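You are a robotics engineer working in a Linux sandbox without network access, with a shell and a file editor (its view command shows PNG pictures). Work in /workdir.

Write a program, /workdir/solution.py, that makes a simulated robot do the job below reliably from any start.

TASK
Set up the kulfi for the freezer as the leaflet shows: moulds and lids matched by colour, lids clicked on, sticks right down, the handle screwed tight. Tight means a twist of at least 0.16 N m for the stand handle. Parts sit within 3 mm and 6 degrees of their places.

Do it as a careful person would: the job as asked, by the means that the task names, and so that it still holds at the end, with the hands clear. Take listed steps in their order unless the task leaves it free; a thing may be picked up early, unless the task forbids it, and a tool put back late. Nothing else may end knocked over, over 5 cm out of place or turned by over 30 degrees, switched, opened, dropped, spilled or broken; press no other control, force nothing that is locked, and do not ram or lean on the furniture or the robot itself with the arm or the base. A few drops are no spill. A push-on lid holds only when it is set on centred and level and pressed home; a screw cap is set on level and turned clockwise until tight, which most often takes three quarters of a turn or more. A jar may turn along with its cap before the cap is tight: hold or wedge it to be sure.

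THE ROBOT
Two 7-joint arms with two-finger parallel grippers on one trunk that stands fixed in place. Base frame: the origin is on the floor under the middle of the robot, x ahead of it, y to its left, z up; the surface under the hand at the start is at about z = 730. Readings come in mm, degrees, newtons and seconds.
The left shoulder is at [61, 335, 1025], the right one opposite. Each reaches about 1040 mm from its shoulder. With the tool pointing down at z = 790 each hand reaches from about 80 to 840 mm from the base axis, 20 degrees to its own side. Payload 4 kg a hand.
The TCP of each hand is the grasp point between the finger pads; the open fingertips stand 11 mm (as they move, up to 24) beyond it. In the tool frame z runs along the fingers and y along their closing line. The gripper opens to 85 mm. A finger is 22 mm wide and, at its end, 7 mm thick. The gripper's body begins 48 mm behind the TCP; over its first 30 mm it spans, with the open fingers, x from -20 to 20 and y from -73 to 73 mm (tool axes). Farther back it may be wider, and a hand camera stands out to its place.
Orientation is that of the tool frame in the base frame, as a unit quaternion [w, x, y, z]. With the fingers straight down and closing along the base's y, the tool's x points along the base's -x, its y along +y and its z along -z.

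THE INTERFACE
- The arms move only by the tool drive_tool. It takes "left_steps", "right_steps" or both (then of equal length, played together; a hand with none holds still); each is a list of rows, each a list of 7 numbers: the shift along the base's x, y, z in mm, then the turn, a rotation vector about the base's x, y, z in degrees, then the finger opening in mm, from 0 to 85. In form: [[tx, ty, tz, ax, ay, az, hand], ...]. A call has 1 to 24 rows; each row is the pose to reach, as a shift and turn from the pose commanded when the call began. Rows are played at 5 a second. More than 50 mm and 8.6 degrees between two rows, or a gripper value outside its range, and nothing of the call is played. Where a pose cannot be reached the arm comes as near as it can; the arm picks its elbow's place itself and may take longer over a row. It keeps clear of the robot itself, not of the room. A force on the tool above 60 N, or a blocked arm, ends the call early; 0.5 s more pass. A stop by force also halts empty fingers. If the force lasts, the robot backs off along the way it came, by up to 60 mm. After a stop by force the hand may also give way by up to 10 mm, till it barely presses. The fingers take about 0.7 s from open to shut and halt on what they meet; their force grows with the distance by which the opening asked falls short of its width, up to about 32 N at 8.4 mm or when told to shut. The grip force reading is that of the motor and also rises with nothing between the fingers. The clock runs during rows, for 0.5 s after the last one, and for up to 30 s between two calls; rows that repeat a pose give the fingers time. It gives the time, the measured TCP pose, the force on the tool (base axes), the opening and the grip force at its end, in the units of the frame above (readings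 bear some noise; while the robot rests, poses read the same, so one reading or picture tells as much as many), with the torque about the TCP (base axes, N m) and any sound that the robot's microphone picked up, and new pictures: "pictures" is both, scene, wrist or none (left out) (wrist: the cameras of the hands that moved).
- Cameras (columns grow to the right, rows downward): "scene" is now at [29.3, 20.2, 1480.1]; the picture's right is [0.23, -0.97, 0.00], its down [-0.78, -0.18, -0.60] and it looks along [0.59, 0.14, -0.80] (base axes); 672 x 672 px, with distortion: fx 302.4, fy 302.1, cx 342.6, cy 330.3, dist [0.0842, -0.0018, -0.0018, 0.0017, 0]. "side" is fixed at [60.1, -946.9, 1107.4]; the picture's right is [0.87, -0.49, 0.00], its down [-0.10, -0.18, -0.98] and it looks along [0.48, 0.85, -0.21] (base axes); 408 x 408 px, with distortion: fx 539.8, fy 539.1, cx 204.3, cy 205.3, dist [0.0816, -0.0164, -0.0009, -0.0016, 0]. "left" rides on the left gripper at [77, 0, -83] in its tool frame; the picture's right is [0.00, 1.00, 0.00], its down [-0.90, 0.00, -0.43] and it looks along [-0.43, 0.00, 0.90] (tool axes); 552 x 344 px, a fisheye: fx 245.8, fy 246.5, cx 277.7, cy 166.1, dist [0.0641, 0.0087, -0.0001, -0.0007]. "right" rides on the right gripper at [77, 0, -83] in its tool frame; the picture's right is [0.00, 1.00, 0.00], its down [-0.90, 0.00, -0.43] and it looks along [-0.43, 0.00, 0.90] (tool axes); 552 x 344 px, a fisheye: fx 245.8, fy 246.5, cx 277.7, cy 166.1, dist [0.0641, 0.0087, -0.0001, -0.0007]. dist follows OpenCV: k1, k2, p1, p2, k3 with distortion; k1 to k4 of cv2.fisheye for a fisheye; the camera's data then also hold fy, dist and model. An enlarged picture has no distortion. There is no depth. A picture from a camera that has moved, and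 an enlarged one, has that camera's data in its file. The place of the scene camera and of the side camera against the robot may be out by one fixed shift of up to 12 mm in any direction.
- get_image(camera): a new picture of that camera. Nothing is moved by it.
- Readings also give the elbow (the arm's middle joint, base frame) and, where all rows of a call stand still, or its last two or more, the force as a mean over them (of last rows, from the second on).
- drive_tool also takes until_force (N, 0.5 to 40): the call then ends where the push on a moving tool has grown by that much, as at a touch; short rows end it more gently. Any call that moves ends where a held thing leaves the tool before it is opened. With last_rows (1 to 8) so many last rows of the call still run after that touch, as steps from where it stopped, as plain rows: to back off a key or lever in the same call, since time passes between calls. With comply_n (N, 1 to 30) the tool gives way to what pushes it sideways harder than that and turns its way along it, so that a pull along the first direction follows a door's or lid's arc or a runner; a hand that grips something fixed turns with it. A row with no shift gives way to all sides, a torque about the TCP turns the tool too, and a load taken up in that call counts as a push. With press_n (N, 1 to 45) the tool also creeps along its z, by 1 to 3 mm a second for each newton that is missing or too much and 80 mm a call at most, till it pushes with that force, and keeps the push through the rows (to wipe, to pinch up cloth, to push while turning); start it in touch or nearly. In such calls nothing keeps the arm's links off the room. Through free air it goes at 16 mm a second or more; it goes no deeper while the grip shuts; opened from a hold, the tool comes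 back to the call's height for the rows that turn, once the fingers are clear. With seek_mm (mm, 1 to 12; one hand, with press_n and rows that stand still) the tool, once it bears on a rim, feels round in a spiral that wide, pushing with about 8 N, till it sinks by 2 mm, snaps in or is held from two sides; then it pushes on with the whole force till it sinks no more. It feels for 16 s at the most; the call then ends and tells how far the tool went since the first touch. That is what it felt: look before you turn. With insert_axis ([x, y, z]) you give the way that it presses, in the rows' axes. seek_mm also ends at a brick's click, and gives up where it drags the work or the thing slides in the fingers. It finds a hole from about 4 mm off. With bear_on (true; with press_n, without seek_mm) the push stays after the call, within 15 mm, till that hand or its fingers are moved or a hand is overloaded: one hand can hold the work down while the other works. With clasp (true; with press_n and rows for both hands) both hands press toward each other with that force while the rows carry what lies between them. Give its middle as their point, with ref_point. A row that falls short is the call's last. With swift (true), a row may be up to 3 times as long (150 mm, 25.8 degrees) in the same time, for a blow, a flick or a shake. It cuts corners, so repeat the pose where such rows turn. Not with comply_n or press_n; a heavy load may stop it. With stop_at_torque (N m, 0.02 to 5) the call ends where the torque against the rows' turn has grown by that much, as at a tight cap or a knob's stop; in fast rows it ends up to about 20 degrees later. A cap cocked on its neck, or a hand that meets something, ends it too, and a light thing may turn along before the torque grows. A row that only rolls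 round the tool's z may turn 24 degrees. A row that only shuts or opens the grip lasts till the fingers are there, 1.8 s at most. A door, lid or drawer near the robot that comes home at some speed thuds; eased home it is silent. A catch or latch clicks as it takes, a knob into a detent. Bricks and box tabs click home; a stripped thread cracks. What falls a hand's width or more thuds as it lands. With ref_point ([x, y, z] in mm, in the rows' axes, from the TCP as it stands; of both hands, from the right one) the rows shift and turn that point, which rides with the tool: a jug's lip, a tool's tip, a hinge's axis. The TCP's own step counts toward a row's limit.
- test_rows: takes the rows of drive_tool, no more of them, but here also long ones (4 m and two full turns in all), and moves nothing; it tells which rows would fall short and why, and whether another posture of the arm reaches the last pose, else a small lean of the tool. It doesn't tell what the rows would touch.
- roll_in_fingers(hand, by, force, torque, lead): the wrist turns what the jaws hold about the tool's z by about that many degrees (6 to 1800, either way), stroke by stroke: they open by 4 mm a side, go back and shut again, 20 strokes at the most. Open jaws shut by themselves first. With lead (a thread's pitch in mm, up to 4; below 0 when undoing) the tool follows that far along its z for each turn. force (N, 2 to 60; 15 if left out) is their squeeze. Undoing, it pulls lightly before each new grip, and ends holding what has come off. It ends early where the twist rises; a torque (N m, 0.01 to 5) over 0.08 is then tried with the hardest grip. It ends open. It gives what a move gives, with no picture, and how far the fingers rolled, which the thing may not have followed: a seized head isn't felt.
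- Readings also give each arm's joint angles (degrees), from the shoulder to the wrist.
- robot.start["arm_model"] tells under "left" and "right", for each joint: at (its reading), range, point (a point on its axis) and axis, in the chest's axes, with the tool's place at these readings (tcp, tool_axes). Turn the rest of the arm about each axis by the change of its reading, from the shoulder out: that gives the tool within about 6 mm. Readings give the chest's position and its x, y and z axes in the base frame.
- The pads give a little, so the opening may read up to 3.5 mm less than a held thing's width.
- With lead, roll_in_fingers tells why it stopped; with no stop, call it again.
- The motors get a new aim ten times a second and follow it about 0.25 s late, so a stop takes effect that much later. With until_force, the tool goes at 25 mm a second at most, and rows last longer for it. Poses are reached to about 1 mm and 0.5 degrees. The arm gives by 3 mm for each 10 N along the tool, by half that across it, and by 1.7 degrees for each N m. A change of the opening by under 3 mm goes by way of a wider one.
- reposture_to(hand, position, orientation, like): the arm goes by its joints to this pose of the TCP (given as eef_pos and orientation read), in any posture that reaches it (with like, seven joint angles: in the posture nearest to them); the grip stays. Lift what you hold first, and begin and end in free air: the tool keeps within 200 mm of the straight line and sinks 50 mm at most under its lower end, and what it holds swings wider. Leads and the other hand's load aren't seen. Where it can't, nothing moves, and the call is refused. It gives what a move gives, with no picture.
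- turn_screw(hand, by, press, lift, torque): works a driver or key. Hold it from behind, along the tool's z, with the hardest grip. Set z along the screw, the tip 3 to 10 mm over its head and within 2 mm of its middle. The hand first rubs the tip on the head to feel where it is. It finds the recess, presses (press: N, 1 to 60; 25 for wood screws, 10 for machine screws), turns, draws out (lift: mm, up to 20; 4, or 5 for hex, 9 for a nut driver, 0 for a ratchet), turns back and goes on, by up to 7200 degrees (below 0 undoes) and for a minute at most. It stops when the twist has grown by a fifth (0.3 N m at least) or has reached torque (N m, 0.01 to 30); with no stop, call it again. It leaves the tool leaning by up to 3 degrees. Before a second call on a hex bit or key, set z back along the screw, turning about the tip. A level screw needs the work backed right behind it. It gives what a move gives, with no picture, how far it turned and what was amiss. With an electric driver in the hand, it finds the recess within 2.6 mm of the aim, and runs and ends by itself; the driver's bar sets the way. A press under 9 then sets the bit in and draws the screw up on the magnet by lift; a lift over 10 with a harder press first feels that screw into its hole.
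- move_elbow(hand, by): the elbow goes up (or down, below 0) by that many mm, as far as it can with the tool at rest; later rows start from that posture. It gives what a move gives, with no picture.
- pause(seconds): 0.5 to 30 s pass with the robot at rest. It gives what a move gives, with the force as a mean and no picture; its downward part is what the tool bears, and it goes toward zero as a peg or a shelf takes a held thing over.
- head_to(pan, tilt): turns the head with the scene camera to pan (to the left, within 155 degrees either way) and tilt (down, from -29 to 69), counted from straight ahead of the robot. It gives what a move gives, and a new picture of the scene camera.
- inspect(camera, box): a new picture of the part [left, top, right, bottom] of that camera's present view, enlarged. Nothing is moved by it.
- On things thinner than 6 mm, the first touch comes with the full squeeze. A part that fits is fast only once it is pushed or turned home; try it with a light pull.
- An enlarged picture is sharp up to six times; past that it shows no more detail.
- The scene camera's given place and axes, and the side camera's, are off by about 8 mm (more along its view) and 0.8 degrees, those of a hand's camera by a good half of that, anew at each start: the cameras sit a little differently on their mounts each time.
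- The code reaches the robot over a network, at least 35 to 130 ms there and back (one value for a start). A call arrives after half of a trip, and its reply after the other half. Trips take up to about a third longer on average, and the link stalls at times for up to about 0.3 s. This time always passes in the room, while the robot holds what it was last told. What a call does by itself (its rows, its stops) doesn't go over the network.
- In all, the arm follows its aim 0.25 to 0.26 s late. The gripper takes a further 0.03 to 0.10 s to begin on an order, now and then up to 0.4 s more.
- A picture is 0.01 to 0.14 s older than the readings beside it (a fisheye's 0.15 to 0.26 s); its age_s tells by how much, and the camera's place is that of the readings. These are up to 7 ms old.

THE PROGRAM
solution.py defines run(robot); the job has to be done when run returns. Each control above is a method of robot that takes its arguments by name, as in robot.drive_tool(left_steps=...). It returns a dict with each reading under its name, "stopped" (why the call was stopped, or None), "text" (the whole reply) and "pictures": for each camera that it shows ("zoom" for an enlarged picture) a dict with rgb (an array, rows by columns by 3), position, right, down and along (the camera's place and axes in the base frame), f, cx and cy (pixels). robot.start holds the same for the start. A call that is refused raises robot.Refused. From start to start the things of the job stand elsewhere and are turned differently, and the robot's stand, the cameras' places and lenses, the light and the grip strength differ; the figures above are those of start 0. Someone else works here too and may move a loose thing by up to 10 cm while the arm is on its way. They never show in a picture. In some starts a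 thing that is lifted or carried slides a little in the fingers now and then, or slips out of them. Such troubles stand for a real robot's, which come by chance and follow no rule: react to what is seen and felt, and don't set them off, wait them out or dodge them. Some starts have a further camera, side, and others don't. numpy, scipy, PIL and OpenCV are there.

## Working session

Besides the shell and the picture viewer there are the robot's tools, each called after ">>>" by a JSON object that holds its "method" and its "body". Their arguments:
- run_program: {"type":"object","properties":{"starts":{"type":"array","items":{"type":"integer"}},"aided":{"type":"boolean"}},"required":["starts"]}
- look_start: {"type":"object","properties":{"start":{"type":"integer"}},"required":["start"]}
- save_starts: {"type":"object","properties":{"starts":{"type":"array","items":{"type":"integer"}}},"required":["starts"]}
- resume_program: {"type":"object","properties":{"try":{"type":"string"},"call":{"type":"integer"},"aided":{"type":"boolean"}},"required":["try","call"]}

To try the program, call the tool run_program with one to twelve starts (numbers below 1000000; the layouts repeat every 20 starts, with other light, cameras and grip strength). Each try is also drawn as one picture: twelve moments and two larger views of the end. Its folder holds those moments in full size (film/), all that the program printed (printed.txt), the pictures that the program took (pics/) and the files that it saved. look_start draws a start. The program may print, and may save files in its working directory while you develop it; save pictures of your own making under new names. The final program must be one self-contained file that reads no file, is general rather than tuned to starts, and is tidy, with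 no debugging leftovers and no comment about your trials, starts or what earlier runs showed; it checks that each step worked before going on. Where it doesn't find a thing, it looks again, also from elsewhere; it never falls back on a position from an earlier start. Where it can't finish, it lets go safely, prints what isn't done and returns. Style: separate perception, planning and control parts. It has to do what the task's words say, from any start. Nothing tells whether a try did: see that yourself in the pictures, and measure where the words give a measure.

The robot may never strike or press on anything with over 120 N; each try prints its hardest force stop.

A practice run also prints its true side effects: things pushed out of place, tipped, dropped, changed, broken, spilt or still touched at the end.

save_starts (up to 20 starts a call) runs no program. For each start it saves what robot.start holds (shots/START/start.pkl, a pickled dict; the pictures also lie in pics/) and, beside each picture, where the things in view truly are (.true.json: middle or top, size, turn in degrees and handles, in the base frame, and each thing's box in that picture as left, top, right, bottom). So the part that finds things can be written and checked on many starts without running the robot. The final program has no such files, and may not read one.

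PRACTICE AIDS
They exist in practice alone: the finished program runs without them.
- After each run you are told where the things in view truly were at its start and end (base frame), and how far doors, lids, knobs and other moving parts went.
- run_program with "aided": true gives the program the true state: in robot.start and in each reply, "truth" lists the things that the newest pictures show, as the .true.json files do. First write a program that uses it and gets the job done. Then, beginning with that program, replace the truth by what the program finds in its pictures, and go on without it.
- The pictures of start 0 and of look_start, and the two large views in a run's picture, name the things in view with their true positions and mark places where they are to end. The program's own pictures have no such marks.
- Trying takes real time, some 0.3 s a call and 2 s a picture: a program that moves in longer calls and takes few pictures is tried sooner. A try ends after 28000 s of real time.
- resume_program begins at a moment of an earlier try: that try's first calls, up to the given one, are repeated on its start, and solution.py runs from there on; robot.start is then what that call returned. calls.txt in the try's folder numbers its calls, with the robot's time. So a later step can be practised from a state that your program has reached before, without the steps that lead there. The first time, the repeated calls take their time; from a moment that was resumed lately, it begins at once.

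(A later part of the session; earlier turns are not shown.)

```bash
cd /workdir; sed -n 130,352p dev/src/20_perception.py
```

```text
    return points[keep], normals[keep]


def scan(view, part, shifts, reach, others=(), floor=-np.inf):
    """For each shift of the part, how much of its outline shows (nan where out of sight).

    reach is how far inside and outside of the outline the colours are compared.
    """
    eye, matrix = view.optics()
    points, normals = outline(part, eye, min(5.0, part.radius), others, floor)
    seen = view.in_frame(view.project(points)) & ~view.behind_fingers(points)
    if seen.sum() < max(6, 0.4 * len(points)):
        return np.full(len(shifts), np.nan)
    moves = (shifts @ matrix.T).astype(np.float32)[:, None]
    levels = []
    for offset in (-reach, -min(reach, 0.7), reach):
        rays = ((points + offset * normals - eye)[seen] @ matrix.T).astype(np.float32) + moves
        levels.append(sample(view.tint(part.colour), rays[..., :2] / rays[..., 2:]))
    contrast = np.clip(np.maximum(levels[0], levels[1]) - levels[2], -0.3, 1)
    rightward = normals[seen] @ np.cross(part.axis, eye - part.foot) > 0
    halves = [contrast[:, half].mean(1) for half in (rightward, ~rightward) if half.any()]
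    return 0.5 * contrast.mean(1) + 0.5 * np.min(halves, 0)


def find_edges(view, colour, points, normals, window):
    """Looks across an outline for the part's edge: pixels, directions, and which were found."""
    pixels = view.project(points)
    along = view.project(points + 0.01 * np.cross(normals, unit(points - view.eye))) - pixels
    across = unit(along[:, ::-1] * [1, -1])
    across *= np.sign(((view.project(points + 0.01 * normals) - pixels) * across).sum(1))[:, None]
    offsets = np.arange(-window - 3, window + 3.1, 0.5)
    lines = pixels[:, None] + across[:, None] * offsets[:, None]
    rgb, level = sample(view.rgb, lines), sample(view.tint(colour), lines)
    jump = np.linalg.norm(rgb[:, :-6] - rgb[:, 6:], axis=2) / (rgb[:, :-6] + rgb[:, 6:] + 40).mean(2)
    strength = level[:, :-6] - level[:, 6:] + jump * (2.0 if colour in COLOURS else 5.0)
    if colour == "white":
        strength = np.maximum(strength, jump * 6.0)
    offsets, strength = offsets[6:-6], strength[:, 3:-3]
    best = (strength * (1 - 0.4 * (offsets / window) ** 2)).argmax(1)
    slope = np.linalg.norm(rgb[:, 2:] - rgb[:, :-2], axis=2) ** 2
    near = np.take_along_axis(slope, best[:, None] + np.arange(2, 9), 1) + 1e-6
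    place = offsets[best] + near @ np.linspace(-1.5, 1.5, 7) / near.sum(1)
    return pixels + across * place[:, None], across, strength.max(1) > 0.45


def fit(views, parts, freedom, others=(), floor=-np.inf, pivot=None, calibrate=False,
        windows=(8, 4, 2.5)):
    """Moves the parts, as one body, till their outlines lie on the pictures' edges.

    Each row of freedom is a way in which they may move, as a shift and a turn about the pivot
    of the size to be expected. With calibrate the camera's error is fitted too. Returns the
    parts, each scored by the share of its visible outline that lies on an edge.
    """
    pivot = parts[0].foot if pivot is None else pivot
    camera, count = views[0].camera, len(freedom)
    values = np.zeros(count + 6 * calibrate)

    def motion(x):
        twist = x[:count] @ freedom
        return twist[:3], turn_by(twist[3:])

    def misses(x, marks):
        shift, rotation = motion(x)
        error = camera.error + x[count:] * [6, 6, 10, 1, 1, 1] if calibrate else None
        return [((view.project((points - pivot) @ rotation.T + pivot + shift, error) - edges)
                 * across).sum(1) for view, _, points, edges, across in marks]

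    for window in windows:
        shift, rotation = motion(values)
        placed = [part.moved(shift, rotation, pivot) for part in parts]
        marks, expected = [], np.zeros(len(parts))
        for view in views:
            for i, part in enumerate(placed):
                rest = [other for other in (*placed, *others) if other is not part]
                points, normals = outline(part, view.eye, min(1.5, part.radius / 3), rest, floor)
                seen = view.in_frame(view.project(points)) & ~view.behind_fingers(points)
                if seen.any():
                    edges, across, found = find_edges(view, part.colour, points[seen], normals[seen], window)
                    home = (points[seen] - pivot - shift) @ rotation + pivot
                    marks.append((view, i, home[found], edges[found], across[found]))
                    expected[i] += seen.sum()
        if not marks:
            return [replace(part, score=0.0) for part in parts]
        scale = window / 4

        def residuals(x):
            miss = np.concatenate(misses(x, marks)) / scale
            return np.r_[np.sign(miss) * np.sqrt(np.log1p(miss ** 2)), 2 * x]

        values = least_squares(residuals, values, max_nfev=15).x
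        if calibrate:
            camera.error = camera.error + values[count:] * [6, 6, 10, 1, 1, 1]
            values[count:] = 0
    hits = np.zeros(len(parts))
    for (view, i, *_), miss in zip(marks, misses(values, marks)):
        pixel_size = np.linalg.norm(parts[i].foot - view.eye) / view.picture["f"]
        slack = 1.0 if parts[i].kind == "handle" else 0.35
        hits[i] += (np.abs(miss) < max(1.2, slack / pixel_size)).sum()
    return [replace(part.moved(*motion(values), pivot), score=hit / max(total, 25))
            for part, hit, total in zip(parts, hits, expected)]


def freedom_of(*sizes, axes=np.eye(3)):
    """Shifts along and turns about the given axes, of these six sizes (0: not free)."""
    ways = np.kron(np.eye(2), axes.T) * np.array(sizes, float)[:, None]
    return ways[np.array(sizes) > 0]


def grid(xs, ys):
    return np.stack([*np.meshgrid(xs, ys, indexing="ij"), np.zeros((len(xs), len(ys)))], -1)


def score_map(views, part, places, floor=-np.inf, tile_size=50):
    """How well the part would explain the pictures at each place of a grid."""
    total, weight = np.zeros(places.shape[:2]), np.full(places.shape[:2], 0.2)
    step = places[1, 0, 0] - places[0, 0, 0]
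    size = int(tile_size / step)
    for i in range(0, places.shape[0], size):
        for j in range(0, places.shape[1], size):
            tile = np.s_[i:i + size, j:j + size]
            middle = places[tile].mean((0, 1))
            shifts = (places[tile] - middle).reshape(-1, 3)
            here = part.moved(middle)
            for view in views:
                if view.in_frame(view.project(here.at(0.8 * part.length))):
                    scores = scan(view, here, shifts, min(step, 2.6), floor=floor)
                    if np.isfinite(scores[0]):
                        total[tile] += scores.reshape(total[tile].shape)
                        weight[tile] += 1
    return total / weight


def peaks(scores, places, least, spacing):
    """The indices of the best places of a score map, best first."""
    scores, found = scores.copy(), []
    while scores.max() > least and len(found) < 20:
        best = np.unravel_index(scores.argmax(), scores.shape)
        found.append(best)
        scores[np.linalg.norm(places - places[best], axis=-1) < spacing] = 0
    return found


def hidden_below(part):
    """The height under which a standing part may be hidden by a rack."""
    return TABLE + RACK_HEIGHT + 2 if part.kind in ("mould", "stick", "handle") else -np.inf


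def fit_standing(views, part, others=()):
    """Fits a part that stands on the table or in a rack."""
    rise, tilt = {"mould": (3, 0), "lid": (0.5, 0), "stick": (1, 2), "handle": (2, 1)}[part.kind]
    return fit(views, [part], freedom_of(4, 4, rise, tilt, tilt, 0), others, hidden_below(part),
               pivot=part.at(part.length), windows=(6, 4, 2.5))[0]


def has_its_colour(views, part):
    """Whether a mould or lid shows the colour that it is taken for, just inside its outline."""
    levels = []
    for view in views:
        points, normals = outline(part, view.eye, 3.0, floor=hidden_below(part))
        pixels = view.project(points - 1.2 * normals)
        seen = view.in_frame(pixels) & ~view.behind_fingers(points)
        levels.append([sample(view.tint(colour), pixels)[seen] for colour in COLOURS])
    levels = np.percentile(np.concatenate([np.zeros((3, 1)), *levels], 1), 90, 1)
    levels[COLOURS.index("orange")] -= 0.8      # every filling is yellowish
    return part.colour not in COLOURS or COLOURS[levels.argmax()] == part.colour


def filling_of(mould):
    return replace(mould, kind="filling", colour="cream")


def find_stand(views, stand, places):
    """Searches a grid of places for the six rings or what stands in them.

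    The stand's two halves look alike, so the turn nearest to the known one is taken.
    """
    tops = [(slot, stand.seat((["ring"] + kinds[:2])[-1], slot)) for slot, kinds in enumerate(stand.slots)]
    tops += [(slot, filling_of(top)) for slot, top in tops if top.kind == "mould"]
    tops = [(slot, replace(top, foot=top.foot * UP)) for slot, top in tops]
    step = places[1, 0, 0] - places[0, 0, 0]
    best = (0.0, None, 0.0)
    for view in views:
        maps = {name: cv2.dilate(score_map([view], top, places, floor=top.at(top.length - 25)[2]),
                                 np.ones((3, 3)))
                for name, top in {top.name: top for _, top in tops}.items()}
        for yaw in stand.yaw + np.arange(-90, 90, 3):
            offsets = [np.round(SLOT_RADIUS * bearing(yaw + 60 * k)[:2] / step) for k in range(6)]
            layers = [np.roll(maps[top.name], -offsets[slot].astype(int), (0, 1)) for slot, top in tops]
            total = cv2.GaussianBlur(np.mean(layers, 0), (0, 0), 0.8)
            if total.max() > best[0]:
                best = (total.max(), places[np.unravel_index(total.argmax(), total.shape)], yaw)
    if best[0] < 0.4:
        raise Trouble("the stand is not in sight")
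    stand.middle, stand.yaw = best[1] + TABLE * UP, float(best[2])


def fit_stand(views, stand, others=(), calibrate=False, windows=(12, 6, 3, 2.5)):
    """Fits the stand's base and rings, and takes the result over if it is a good one."""
    frame = fit(views, stand.frame(), freedom_of(5, 5, 0, 0, 0, 4), [*stand.contents(), *others],
                calibrate=calibrate, windows=windows)
    scores = sorted(part.score for part in frame)
    if np.mean(scores[-3:]) < 0.5:
        return False
    stand.follow(frame[0])
    return True


def find_standing(views, stand, board, racks, places):
    """The parts that the stand still lacks, as far as they stand on the table or in the racks."""
    wanted = [part.name for part in stand.wants()]
    found = []

    def take(part, scores, least):
        fitted = []
        for index in peaks(scores, places, least, max(2 * part.radius, 22)):
            place, score = places[index], scores[index]
            here = part.moved(place)
            taken = np.r_[columns_of([*found, stand.frame()[0]])[:, :3], board[:, :3]]
            if (np.hypot(*(taken[:, :2] - place[:2]).T) > taken[:, 2] + max(part.radius - 14, 4)).all():
                here = fit_standing(views, here, [*found, *stand.frame(), *stand.contents()])
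                fitted.append(replace(here, score=has_its_colour(views, here) * (here.score + score) / 2))
        fitted.sort(key=lambda other: -other.score)
        found.extend(other for other in fitted[:wanted.count(part.name)] if other.score > least + 0.15)
```

```bash
cd /workdir; cat dev/src/30_planning.py
```

```text
# ======================================================================================
# Planning: which hand, which grip and which way, clear of everything that was seen
# ======================================================================================

WRIST = 309.5                                   # from the TCP back to the wrist joint
REACH = 727.0                                   # from the shoulder to the wrist joint
UPPER_ARM, FOREARM = 420.0, 315.0
STEEPEST = 78.0                                 # the upper arm flips round where it is upright
MOST_BEND = 110.0                               # of the wrist, a little short of its end
TRANSIT = TABLE + 128                           # the top of the tallest loose thing
CARRY = TABLE + 92                              # and of the tallest that stands outside a rack
FALLEN = 40.0                                   # a part that tilts more is not taken by its top
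OPEN_X = 690.0                                  # well off the table's edge, and in easy reach
MEETING = np.array([575, 0, TABLE + 240])       # about where a part changes hands


@dataclass(frozen=True)
class Grip:
    height: float                               # of the grip, above the part's foot
    depth: float                                # of the grip, beyond the TCP
    width: float                                # the opening that is read with the part held
    wide: float                                 # the opening for coming down over the part
    loose: float                                # the opening for letting go
    entry: float                                # how far above its seat the part first meets it
    standoff: float                             # how far back the hand stands to see the seat
    ceiling: float                              # the TCP's greatest height on the way
    lean: float                                 # the lean that is liked best
    lower: tuple                                # heights of grips that leave its top free


GRIPS = {"mould": Grip(86, 4, 39.5, 58, 50, 51, 45, TABLE + 232, 15, (40, 30, 20)),
         "lid": Grip(6.5, 0, 48, 62, 55, 10.5, 60, TABLE + 172, 15, (5.5,)),
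         "stick": Grip(113, 10, 5.7, 22, 16, 72, 11, TABLE + 298, 10, (55, 40, 70, 25)),
         "handle": Grip(109, 12, 30.6, 48, 44, 13, 125, TABLE + 296, 5, (60, 45, 75))}


def grip_offset(kind, lean):
    """Where the grip lies in the tool frame. A lid is taken with the pads' lowest corner."""
    grip = GRIPS[kind]
    if kind != "lid":
        return np.array([0.0, 0.0, grip.depth])
    across = -7 * min(1.0, lean / 35)
    below = grip.height - 2.0 - (11 + across) * np.sin(np.radians(lean))
    return np.array([across, 0.0, fingertip(grip.width) - below / np.cos(np.radians(lean))])


def way_out(part):
    """The direction in which a part is come at and drawn out."""
    return UP if part.kind in ("stick", "handle") and part.tilt < 10 else part.axis


def grip_pose(part, yaw, lean):
    """The pose that takes a part by its top. Yaw and lean count as if the part stood upright."""
    axes = turn_between(UP, way_out(part)) @ tool_axes([0, 0, 0, yaw, lean, 0])
    point = part.at(GRIPS[part.kind].height)
    if part.kind == "stick":                    # the pads set it upright in its hole
        point = point + axes[:, 1] * (axes[:, 1] @ (part.at(12) - point))
    return pose_from(point - axes @ grip_offset(part.kind, lean), axes, yaw)


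def hover_pose(part, yaw, lean, distance):
    """The grip's pose, drawn back till the TCP is this far over the part's top."""
    pose, out = grip_pose(part, yaw, lean), way_out(part)
    return shifted(pose, ((part.at(part.length) - pose[:3]) @ out + distance) * out)


def shifted(pose, shift):
    return pose + np.r_[shift, 0, 0, 0]


def backed(pose, distance):
    return shifted(pose, -distance * tool_axes(pose)[:, 2])


def at_height(pose, height):
    return np.r_[pose[:2], height, pose[3:]]


def pose_from(position, axes, near_yaw):
    yaw, pitch, roll = Rotation.from_matrix(axes * [1, -1, -1]).as_euler("ZYX", degrees=True)
    return np.r_[position, near_yaw + (yaw - near_yaw + 180) % 360 - 180, -pitch, roll]


def heading(shoulder, point):
    return float(np.degrees(np.arctan2(point[1] - shoulder[1], point[0] - shoulder[0])))


def stretch(shoulder, pose):
    return float(np.linalg.norm(pose[:3] - WRIST * tool_axes(pose)[:, 2] - shoulder))


def steepness(shoulder, pose):
    """How steeply the upper arm rises."""
    reach = min(stretch(shoulder, pose), REACH)
    rise = pose[2] - WRIST * tool_axes(pose)[2, 2] - shoulder[2]
    bend = np.clip((UPPER_ARM ** 2 + reach ** 2 - FOREARM ** 2) / (2 * UPPER_ARM * reach), -1, 1)
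    return float(np.degrees(np.arcsin(rise / reach) + np.arccos(bend)))


def wrist_bend(shoulder, pose):
    """How far the tool is turned down or aside from the forearm. Near 0 the wrist flips round."""
    fingers = tool_axes(pose)[:, 2]
    wrist, rise = pose[:3] - WRIST * fingers, np.radians(steepness(shoulder, pose))
    outward = bearing(heading(shoulder, wrist))
    forearm = unit(wrist - shoulder - UPPER_ARM * (np.cos(rise) * outward + np.sin(rise) * UP))
    hinge = np.cross(UP, outward)
    down = np.arctan2(np.cross(forearm, fingers) @ hinge, forearm @ fingers)
    return float(np.degrees(down + 0.7 * abs(fingers @ hinge)))


def gripper_points(gap):
    """Points on the faces of the gripper's boxes, in the tool frame."""
    points = []
    for low, high in gripper_boxes(gap):
        spacing = 7 if high[2] > -30 else 16 if high[2] > -200 else 35
        counts = np.ceil((high - low) / spacing).astype(int) + 1
        cells = np.stack(np.meshgrid(*map(np.linspace, low, high, counts)), -1).reshape(-1, 3)
        points.append(cells[((cells == low) | (cells == high)).any(1)])
    return np.concatenate(points)


def columns_of(parts):
    """Upright columns (x, y, radius, top) that enclose the parts."""
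    columns = []
    for part in parts:
        if part.tilt > 10:
            columns += [(*part.at(h)[:2], part.radius + 2, part.at(h)[2] + part.radius)
                        for h in np.linspace(0, part.length, 9)]
        elif part.kind == "lid":
            columns += [(*part.foot[:2], part.radius, part.foot[2] + 12),
                        (*part.foot[:2], 9, part.foot[2] + part.length)]
        else:
            top = part.at(part.length)
            columns.append((*top[:2], part.radius + apart(top, part.foot) / 2, top[2]))
    return np.array(columns).reshape(-1, 4)


def gaps_to(points, columns):
    """How far each point is beside and above each of the columns that are near."""
    low, high = points.min(0) - 60, points.max(0) + 60
    near = columns[((columns[:, :2] + columns[:, 2:3] > low[:2])
                    & (columns[:, :2] - columns[:, 2:3] < high[:2])).all(1)]
    beside = np.hypot(points[:, :1] - near[:, 0], points[:, 1:2] - near[:, 1]) - near[:, 2]
    return beside, points[:, 2:] - near[:, 3]


def clearance(pose, body, columns):
    """The least distance of the tool's points from the columns, at this pose and above it."""
    points = body @ tool_axes(pose).T + pose[:3]
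    points = points[points[:, 2] < columns[:, 3].max() + 30]
    return float(np.maximum(*gaps_to(points, columns)).min(initial=30)) if len(points) else 30.0


def repeat_cost(pose, blocked):
    """Keeps a plan off the poses that have not worked."""
    return 6 * sum(apart(pose, other) < 12 and turn_apart(pose, other) < 25 for other in blocked)


def ways_to_grip(shoulders, part, gap, columns, blocked):
    """{(side, lean): (cost, yaw)}: the best turn of the hand for each lean that will do."""
    body, ways = gripper_points(gap), {}
    for side, shoulder in shoulders.items():
        for lean in range(0, 56, 5):
            best = (np.inf, None)
            for turn in sorted(range(-130, 131, 10), key=abs):
                yaw = heading(shoulder, part.foot) + turn
                pose = grip_pose(part, yaw, lean)
                highest = at_height(pose, GRIPS[part.kind].ceiling)
                reach = max(stretch(shoulder, pose), stretch(shoulder, highest))
                cost = 0.03 * abs(turn) + 0.3 * max(0, abs(turn) - 90) + 0.1 * max(0.0, reach - 690)
                cost += 0.5 * max(0.0, steepness(shoulder, highest) - STEEPEST) + repeat_cost(pose, blocked)
                if reach < REACH and cost < best[0]:
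                    room = clearance(pose, body, columns)
                    cost += 0.12 * max(0.0, 12 - room) ** 2
                    if room > 0.5 and cost < best[0]:
                        best = (cost, yaw)
            if best[1] is not None:
                ways[side, lean] = best
    return ways


def screw_stroke(shoulder, handle, lean):
    """The widest stroke in which the hand can turn the handle at this lean (0: none)."""
    ahead = heading(shoulder, handle.foot)
    for stroke in (180, 120, 90, 60):
        ends = [grip_pose(handle, ahead + side * stroke / 2, lean) for side in (-1, 1)]
        if max(stretch(shoulder, shifted(pose, 6 * UP)) for pose in ends) < REACH - 15:
            return stroke
    return 0


@dataclass
class Transfer:
    cost: float
    side: str
    lean: float
    slot: int
    put: np.ndarray                             # the hand's pose with the part seated
    part: Part = None
    yaw: float = 0.0                            # of the hand as it takes the part


def ways_to_seat(shoulders, stand, kind, slot, columns, blocked):
    """The transfers into one seat, so far without a part."""
    grip, seat, ways = GRIPS[kind], stand.seat(kind, slot), []
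    for (side, lean), (cost, yaw) in ways_to_grip(shoulders, seat, grip.loose, columns, blocked).items():
        cost += 0.15 * abs(lean - grip.lean) + 0.01 * max(0, lean - grip.lean - 10) ** 2
        if kind == "handle":
            cost += 900 / (screw_stroke(shoulders[side], seat, lean) + 0.1)
        ways.append(Transfer(cost, side, lean, slot, grip_pose(seat, yaw, lean)))
    return [way for way in ways if way.cost < 900]


def plan_transfer(shoulders, stand, parts, columns_without, busy_side, blocked):
    """Pairs parts of one kind with the empty seats, and returns the easiest transfer of them."""
    kind = parts[0].kind
    slots = stand.vacancies(kind)
    takes = [ways_to_grip(shoulders, part, GRIPS[kind].wide, columns_without(part), blocked)
             for part in parts]
    puts = [ways_to_seat(shoulders, stand, kind, slot, columns_without(*parts), blocked) for slot in slots]
    costs, transfers = np.full((len(parts), len(slots)), 1e3), {}
    for i, j in np.ndindex(costs.shape):
        for put in puts[j] if parts[i].name == stand.seat(kind, slots[j]).name else ():
            cost, yaw = takes[i].get((put.side, put.lean), (np.inf, 0))
            cost += put.cost + 1.5 * (put.side != busy_side)
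            if cost < costs[i, j]:
                costs[i, j] = cost
                transfers[i, j] = replace(put, cost=cost, part=parts[i], yaw=yaw)
    chosen = [transfers[pair] for pair in zip(*linear_sum_assignment(costs)) if pair in transfers]
    return min(chosen, key=lambda transfer: transfer.cost, default=None)


def in_tool(part, pose):
    return part.moved(-pose[:3], tool_axes(pose).T, pose[:3])


def plan_meeting(side, load, lean):
    """The pose in which a hand offers its load, and the yaw at which the other hand takes it.

    The two tools form a V with their fingers crosswise, tipped back to make up for the lean.
    """
    angle = np.degrees(np.arctan2(load.axis[0], -load.axis[2]))
    yaw = np.sign(angle) * (90 if side == "right" else -90)
    tipped = turn_by([0, 0.8 * lean * np.cos(np.radians(angle / 2)) ** 0.5, 0])
    axes = tipped @ tool_axes([0, 0, 0, yaw, np.clip(angle / 2, -72, 72), 0])
    meeting = MEETING + [2 * lean * min(1.0, (angle / 120) ** 2), 0, 0]
    pose = pose_from(meeting - axes @ load.at(GRIPS[load.kind].height), axes, yaw)
    return pose, heading(np.zeros(3), tipped[:, 0] @ turn_between(UP, axes @ load.axis))


def room_at_meeting(side, load, gap, lean):
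    """How near the grippers come to each other as the load changes hands."""
    give, yaw = plan_meeting(side, load, lean)
    take = grip_pose(load.moved(give[:3], tool_axes(give)), yaw, lean)
    points = gripper_points(GRIPS[load.kind].wide) @ tool_axes(take).T + take[:3]
    points = ((points - give[:3]) @ tool_axes(give))[:, None]
    low, high = gripper_boxes(gap).transpose(1, 0, 2)
    return float(np.linalg.norm(np.maximum(0, np.maximum(low - points, points - high)), axis=2).min())


@dataclass
class Pinch:
    cost: float
    side: str
    part: Part
    height: float                               # of the grip, from the part's foot
    opening: float
    bite: float
    pose: np.ndarray


def ways_to_pinch(side, shoulder, part, heights, play, least_bite):
    """Grips across a fallen part, whatever may be in their way.

    The fingers come with this much play, and the pads pass the part's axis by the bite.
    """
    slim = part.kind == "stick"                 # the pads reach the table, and turn it into line
    down, ahead = heading(np.zeros(3), -UP @ part.axes), heading(shoulder, part.middle)
    leans = [sign * lean for lean in (*range(60, 121, 10), *range(140, 180, 10)) for sign in (-1, 1)]
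    ways = []
    for spin, lean, skew in product(range(0, 360, 10), leans, range(-45, 46, 15) if slim else [0]):
        axes = turn_by(skew * UP) @ part.axes @ tool_axes([0, 0, 0, down + spin, lean, 0])
        slope = np.radians(min(abs(abs(lean) - 90), 30))
        for index, height in enumerate(heights if axes[2, 2] < -0.7 else ()):
            width = 2 * part.radius_at(height)
            opening = width + play + 25 * np.tan(np.radians(abs(skew)))
            under = 11 * abs(axes[2, 0]) + (opening / 2 + 7.5) * abs(axes[2, 1])
            under += part.lowest + (0.3 if slim else 2.5) - part.at(height)[2]
            depth = max(11.0, fingertip(width) - under / axes[2, 2])
            bite = (fingertip(width) - depth) * np.cos(slope) + 11 * np.sin(slope)
            pose = pose_from(part.at(height) - depth * axes[:, 2], axes, ahead)
            reach = stretch(shoulder, shifted(backed(pose, 50), 70 * UP))
            if bite > least_bite and reach < REACH and abs(pose[3] - ahead) < 150:
                cost = 0.5 * index + 0.05 * abs(skew) + 8 * (1 + axes[2, 2]) + 1.0 * (lean > 0)
                cost += (0.3 if slim else 0.6) * max(0, 10 - bite) + 0.1 * max(0.0, reach - 690)
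                cost += 0.004 * abs(pose[3] - ahead) + 0.04 * max(0, abs(lean) - 150)
                cost += 0.15 * max(0.0, 30 - wrist_bend(shoulder, pose))
                cost += 0.5 * max(0.0, wrist_bend(shoulder, at_height(pose, TRANSIT + 70)) - MOST_BEND + 5)
                if abs(lean) < 130 or height < 45:
                    ways.append(Pinch(cost, side, part, height, opening, bite, pose))
    return ways


def tightness(pinch, columns, blocked):
    """What it costs to get the fingers to a pinch (inf: they cannot get there)."""
    body, room = gripper_points(pinch.opening), np.inf
    for distance in (0, 25, 50):
        room = min(room, clearance(backed(pinch.pose, distance), body, columns))
        if room < 0.5:
            return np.inf
    repeats = repeat_cost(pinch.pose, blocked)
    return 0.1 * max(0.0, 10 - room) ** 2 + repeats if repeats < 10 else np.inf


def plan_rescue(shoulders, stand, part, columns, blocked):
    """How one hand picks a fallen part up and the other seats it: (Pinch, Transfer), or None."""
    slots = [slot for slot in stand.vacancies(part.kind) if stand.seat(part.kind, slot).name == part.name]
    puts = [put for slot in slots
            for put in ways_to_seat(shoulders, stand, part.kind, slot, columns, blocked)]
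    columns = columns[columns[:, 3] > part.lowest + 3]
    plans = []
    for side, shoulder in shoulders.items():
        put = min((put for put in puts if put.side != side), key=lambda put: put.cost, default=None)
        for twin in [part, part.reversed()][:2 if part.kind == "stick" else 1] if put else ():
            ways = ways_to_pinch(side, shoulder, twin, GRIPS[part.kind].lower, 15, min(5, 0.7 * part.radius))
            plans += [(way.cost + 0.3 * put.cost, way, put) for way in ways]
    best = (np.inf, None)
    for cost, way, put in sorted(plans, key=lambda plan: plan[0]):
        cost += tightness(way, columns, blocked) if cost < best[0] else 0
        if cost < best[0]:
            load = in_tool(squared_up(way.part, way.pose, way.height), way.pose)
            between = room_at_meeting(way.side, load, 2 * part.radius_at(way.height), put.lean)
            cost += 0.05 * max(0.0, 20 - between) ** 2
            if between > 4 and cost < best[0]:
                best = (cost, (way, put))
    return best[1]


def shifts_to_room(part, columns):
    """Level shifts that bring a part into the open, each with how much room it has there."""
    heights = np.linspace(0, part.length, 7)
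    line, radii = np.array([part.at(height) for height in heights]), np.abs(part.radius_at(heights))

    def nearness(shift):
        return (np.maximum(*gaps_to(line + shift, columns)) - radii[:, None]).min(initial=0)

    shifts = []
    for distance, yaw in product((50, 80, 110), range(0, 360, 20)):
        shift = distance * bearing(yaw)
        if all(nearness(share * shift) > nearness(0) - 2 for share in (0.25, 0.5, 0.75, 1)):
            beside, above = gaps_to(line + shift, columns)
            room = (beside + 0.25 * np.clip(above, -120, 0)).min(initial=50) - 0.05 * distance
            shifts.append((room - max(0.0, np.abs((line + shift)[:, 0] - OPEN_X).max() - 120), shift))
    return sorted(shifts, key=lambda shift: -shift[0])[:12]


def plan_drag(shoulders, part, columns, blocked):
    """How a hand draws a part out of a tight place, held anyhow: (Pinch, shift), or None."""
    shifts = shifts_to_room(part, columns)
    columns = columns[columns[:, 3] > part.lowest + 3]
    heights = GRIPS["lid"].lower if part.kind == "lid" else part.length * np.array([0.5, 0.3, 0.7, 0.1, 0.9])
    least_bite = 1.8 - 0.2 * part.radius
    ways = [replace(way, cost=way.cost + 0.5 * lift, pose=backed(way.pose, lift))
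            for side, shoulder in shoulders.items()
            for way in ways_to_pinch(side, shoulder, part, heights, 9, least_bite)
            for lift in (0, 4, 8, 12) if way.bite - lift > least_bite]
    best = (np.inf, None)
    for way in sorted(ways, key=lambda way: way.cost) if shifts else ():
        cost = way.cost + (tightness(way, columns, blocked) if way.cost < best[0] else 0)
        for room, shift in shifts if cost < best[0] else ():
            total = cost + 0.3 * (shifts[0][0] - room)
            path = [shifted(way.pose, share * shift + 2 * UP) for share in (0.33, 0.67, 1)]
            if total < best[0] and stretch(shoulders[way.side], backed(path[-1], 50)) < REACH:
                if all(clearance(pose, gripper_points(way.opening), columns) > 0.5 for pose in path):
                    best = (total, (way, shift))
    return best[1]


def beyond(wall, pose, body):
    """How far the tool would reach into the wall."""
    return float((body @ tool_axes(pose)[1]).max() + pose[1] - wall)


def kept_off(wall, way, body):
    """A way, with a sidestep wherever the tool would swing into the wall as it turns."""
    poses = way[:1]
    for a, b in zip(way, way[1:]):
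        excess = max(beyond(wall, pose, body) for pose in np.linspace(a, b, 9)[1:-1]) + 10
        if excess > 0 and turn_apart(a, b) > 10:
            poses += [shifted(pose, (0, -excess - 10, 0)) for pose in (a, b)]
        poses.append(b)
    return poses


def clear_height(pose, body, columns, floor):
    """The TCP's least height at which the tool's points pass well over all that is near."""
    points = body @ tool_axes(pose).T + pose[:3] * [1, 1, 0]
    points = points[points[:, 2] < 170]
    beside, above = gaps_to(points, columns)
    return 15 + max(floor - points[:, 2].min(), -above[beside < 12].min(initial=np.inf))


def leant_out(shoulder, pose, pivot, most):
    """The pose, tipped outward about a point as far as the arm's reach needs it."""
    hinge = bearing(heading(shoulder, pivot) - 90)
    for tilt in range(most):
        rotation = turn_by(tilt * hinge)
        tipped = pose_from(pivot + rotation @ (pose[:3] - pivot), rotation @ tool_axes(pose), pose[3])
        if stretch(shoulder, tipped) < REACH + 4:
            break
    return tipped


def drawn_in(shoulder, start, goal):
    """A waypoint between two poses, if the arm is too short for the straight line."""
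    excess = max(stretch(shoulder, pose) for pose in np.linspace(start, goal, 9)[2:-2]) - REACH
    middle = (start + goal) / 2
    return [shifted(middle, -(1.5 * excess + 5) * bearing(heading(shoulder, middle)))] * int(excess > 3)


def strain(shoulder, corners):
    """How much a way at carrying height would overbend the wrist, and overstretch the arm."""
    poses = [at_height(pose, max(pose[2], TRANSIT + 70))
             for a, b in zip(corners, corners[1:]) for pose in np.linspace(a, b, 10)]
    return np.maximum(0, [(wrist_bend(shoulder, pose) - MOST_BEND, (stretch(shoulder, pose) - REACH) / 3)
                          for pose in poses]).sum(0)


def off_the_edge(shoulder, start, goal):
    """Corners of a way that bows toward the table's middle, so that a load is over the table."""
    corners = []
    for share in (0.25, 0.75):
        pose = start + share * (goal - start)
        spare = REACH - 10 - stretch(shoulder, at_height(pose, max(start[2], goal[2], TRANSIT + 100)))
        bow = min(OPEN_X - pose[0], 0.5 * abs(goal[1] - start[1]), spare)
        corners += [shifted(pose, (bow, 0, 0))] * int(bow > 20)
    return [start, *corners, goal]


def plan_way(shoulder, start, goal, body, columns, floor, laden):
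    """Waypoints to a pose: up as far as need be, across, and straight down."""
    nearer, farther = sorted((start, goal), key=lambda pose: pose[0])
    routes = [off_the_edge(shoulder, start, goal) if laden else [start, goal],
              [start, np.r_[nearer[0], farther[1:]], goal]]
    if max(strain(shoulder, route)[0] for route in routes) > 0:
        upright = [[start, np.r_[pose[:4], 0, 0], goal] for pose in np.linspace(start, goal, 7)]
        routes = [min(routes + upright, key=lambda route: strain(shoulder, route).sum())]
    ways = []
    for index, corners in enumerate(routes):
        height = max(clear_height(pose, body, columns, floor) for a, b in zip(corners, corners[1:])
                     for pose in np.linspace(a, b, int(apart(a, b) / 15 + abs(b - a)[3:].max() / 8) + 2))
        way = [at_height(pose, max(pose[2], height)) for pose in corners]
        way = [leant_out(shoulder, pose, pose[:3], 40) for pose in way]
        ways.append((height + 40 * index, way + [goal]))
    way = min(ways, key=lambda way: way[0])[1]
    return way[:1] + [pose for a, b in zip(way, way[1:]) for pose in (*drawn_in(shoulder, a, b), b)]


def placing_pose(shoulder, pose, load, foot, axis=UP):
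    """The pose next to the given one that has the load on a point, along the axis if in reach."""
    axes = tool_axes(pose)
    axes = turn_between(axes @ load.axis, axis) @ axes
    return leant_out(shoulder, pose_from(foot - axes @ load.foot, axes, pose[3]), foot, 20)


def plan_set_down(shoulder, stand, load, body, columns, blocked):
    """A place for a load in the open: the part there, and the hand's pose. A stick is left to fall."""
    places = grid(OPEN_X + np.arange(-40, 141, 20), stand.middle[1] + np.arange(-320, 441, 20))
    best = (np.inf, None)
    for place in places.reshape(-1, 3):
        pose = np.r_[place, heading(shoulder, place), 0, 0]
        part = load.moved(0, tool_axes(pose))
        if part.tilt < 60:
            slant = 0.4 if part.kind == "stick" else 0.0
            part = part.moved(0, turn_between(part.axis, UP - slant * bearing(pose[3])))
        part = part.moved(place - part.middle * [1, 1, 0] + (TABLE - part.lowest) * UP)
        pose = placing_pose(shoulder, pose, load, part.foot, part.axis)
        line = part.foot + np.outer(np.linspace(0, part.length, 8), unit(part.axis * [1, 1, 0.01]))
        room = gaps_to(line, columns)[0].min(initial=70) - part.radius
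        cost = 0.05 * abs(line[4, 0] - OPEN_X) - min(room, 2 * clearance(pose, body, columns))
        cost += max(0.0, stretch(shoulder, pose) - 680) + max(0.0, 25 - wrist_bend(shoulder, pose))
        cost += 10 * any(apart(pose, other) < 50 for other in blocked)
        if cost < best[0]:
            best = (cost, (part, pose))
    return best[1]


def plan_look(shoulder, camera, target, distance, lean, spin):
    """A pose that has the target in the picture, leaning out farther if the reach needs it."""
    sight = camera.axes[2] - 0.14 * camera.axes[1]
    for lean in range(lean, 66, 5):
        axes = tool_axes([0, 0, 0, heading(shoulder, target), lean, 0]) @ turn_by(-spin * UP)
        position = target - axes @ (camera.offset + distance * unit(sight))
        pose = pose_from(position, axes, 0.0)
        if stretch(shoulder, pose) < REACH - 25 and position[2] > TABLE + 190:
            return pose if steepness(shoulder, pose) < STEEPEST + 4 else None
    return None
```

```bash
cd /workdir; cat dev/src/40_control.py
```

```text
# ======================================================================================
# Control: one hand
# ======================================================================================

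GIVE = 0.6                                      # mm that the arm yields to a push of 1 N
EASY_POSTURE = [0, 25, 0, 85, 0, 70, 0]


class Hand:
    def __init__(self, robot, side, readings):
        self.robot, self.side, self.readings = robot, side, readings
        model = robot.start["arm_model"][side]
        chest = np.array(readings["chest axes"]).T
        self.shoulder = readings["chest position"] + chest @ model["point"][1]
        self.yaw = 0.0
        self.yaw = self.pose[3]
        middle_yaw = self.yaw - model["at"][6] * np.sign(model["axis"][6][2])
        self.yaw -= 360 * round(middle_yaw / 360)           # keeps the last joint off its ends
        self.aim = self.pose                                # the pose that the arm was last told
        self.camera = Camera(robot.start["pictures"][side], self.pose)
        self.opening = min(self.gap, 85.0)
        self.load = None                                    # the part held, in the tool frame
        self.load_gap = 0.0                                 # the gap at which it was taken
        self.source = None                                  # that part where it was, and the grip
        self.parked = False
        self.heard_snap = False

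    def read(self, name):
        return np.array(self.readings[f"{self.side}_{name}"], float)

    @property
    def pose(self):
        axes = Rotation.from_quat(np.roll(self.read("orientation"), -1)).as_matrix()
        return pose_from(self.read("eef_pos"), axes, self.yaw)

    @property
    def gap(self):
        return float(self.read("finger_gap"))

    @property
    def push(self):
        return float(self.read("wrist_force")[2])

    @property
    def wound_up(self):
        joints = self.read("joint angles")
        return min(joints[1], joints[5]) < 0 or np.abs(joints[[0, 2, 4]]).max() > 75

    @property
    def held(self):
        pose = self.pose
        return self.load.moved(pose[:3], tool_axes(pose))

    @held.setter
    def held(self, part):
        self.load = in_tool(part, self.pose)

    def body(self):
        """Points on the gripper and on its load, in the tool frame."""
        if self.load is None:
            return gripper_points(self.opening)
        rims = [self.load.at(height) + self.load.radius * self.load.axes @ bearing(angle)
                for height in np.linspace(0, self.load.length, 6) for angle in range(0, 360, 30)]
        return np.r_[gripper_points(self.load_gap), rims]

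    def drive(self, poses, **options):
        """Plays up to 24 poses as one call. Returns why it stopped, if it did."""
        back = tool_axes(self.aim).T
        rows = [[*(pose - self.aim)[:3], *Rotation.from_matrix(tool_axes(pose) @ back).as_rotvec(True),
                 self.opening] for pose in poses]
        reply = self.robot.drive_tool(**{f"{self.side}_steps": np.array(rows).tolist()}, **options)
        self.readings.update(reply)
        self.parked = False
        self.heard_snap |= any(sound in str(reply.get("heard")) for sound in ("snap", "click"))
        self.yaw = min(poses, key=lambda pose: abs((pose[3] - self.pose[3] + 180) % 360 - 180))[3]
        miss = self.pose - poses[-1]
        if "press_n" in options:
            self.aim = np.r_[poses[-1][:2], self.pose[2] - GIVE * self.push, self.pose[3:]]
        elif reply["stopped"] or np.abs(miss).max() > 12:
            self.aim = self.pose
        else:
            self.aim = poses[-1] + 0.3 * miss * np.any(np.array(rows)[:, :6])
        if self.load is not None and self.gap < self.load_gap - 4:
            lost, self.load = self.load, None
            raise Trouble(f"the {lost.name} slipped out of the {self.side} hand")
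        return reply["stopped"]

    def follow(self, waypoints, step=45.0, turn=8.0, rest=0, **options):
        """Goes through the waypoints in straight lines. Returns why it stopped short, if it did."""
        poses, last = [], self.aim
        for pose in waypoints:
            change = np.abs(pose - last)
            length = max(np.linalg.norm(change[:3]) / step, np.hypot(change[3] + change[5], change[4]) / turn)
            if length > 0.02 or pose is waypoints[-1]:
                poses += list(np.linspace(last, pose, int(length) + 2)[1:])
                poses += [pose] * (rest if pose is waypoints[-1] else 1)
                last = pose
        for first in range(0, len(poses), 24):
            piece = poses[first:first + 24]
            stopped = self.drive(piece, **options)
            short = np.abs(piece[-1] - self.pose)[:3].max() > 12 or turn_apart(piece[-1], self.pose) > 5
            if stopped or short:
                return stopped or "out of reach"
        return None

    def go(self, *waypoints, **options):
        stopped = self.follow(waypoints, **options)
        if stopped:
            raise Trouble(f"the {self.side} hand was stopped: {stopped}")

    def back_off(self, distance):
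        """Draws the hand back along its fingers."""
        self.follow([backed(self.pose, distance)], step=20)

    def unwind(self, pose):
        """Takes the arm, by its joints, to a pose in free air with the elbow up and forward."""
        quaternion = np.roll(Rotation.from_matrix(tool_axes(pose)).as_quat(), 1)
        self.readings.update(self.robot.reposture_to(
            hand=self.side, position=pose[:3].tolist(), orientation=quaternion.tolist(), like=EASY_POSTURE))
        self.yaw = pose[3]
        self.aim = self.pose

    def trim(self, foot, tolerance):
        """Brings the load's foot over a point, more exactly than a single move does."""
        for _ in range(4):
            if apart(foot, self.held.foot) < tolerance:
                break
            self.drive([shifted(self.aim, 0.7 * (foot - self.held.foot))] * 2)

    def set_fingers(self, opening):
        self.opening = opening
        if opening > 0:
            self.load = None
        self.drive([self.aim])

    def close_on(self, part, height, width):
        """Shuts the fingers on a part, which is that wide at that height."""
        self.set_fingers(0)
        if abs(self.gap - width) > 3.5:
            raise Trouble(f"the fingers did not close on the {part.name}")
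        self.held = squared_up(part, self.pose, height)
        self.load_gap, self.source = self.gap, (self.held, self.pose)

    def lower(self, height):
        """Lowers the load till it touches, with its foot near this height. Returns whether it did."""
        drop = self.held.foot[2] - height + 9
        step = 2.5 if drop < 30 else 4.5
        return bool(self.follow([shifted(self.aim, -drop * UP)], step=step, until_force=4))

    def let_go(self):
        self.set_fingers(GRIPS[self.load.kind].loose)
        self.drive([shifted(self.pose, rise * UP) for rise in (10, 35, 35, 35)])
        self.aim = self.pose

    def press(self, force, poses=None, **options):
        """Presses straight down, in place or while it goes through the poses."""
        return self.drive(poses or [self.aim] * 8, press_n=force, insert_axis=[0, 0, -1], **options)

    def look(self, centre=None, radius=0.0, size=280):
        """An enlarged picture of a ball, or else of a square of this size from the far edge."""
        middle = int(self.camera.lens["cx"])
        box = [middle - size // 2, 0, middle + size // 2, size]
        if centre is not None:
            box = self.camera.box_round(self.pose, centre, radius)
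        picture = self.robot.inspect(camera=self.side, box=box)["pictures"]["zoom"]
        return View(picture, self.camera, self.pose, self.gap)
```

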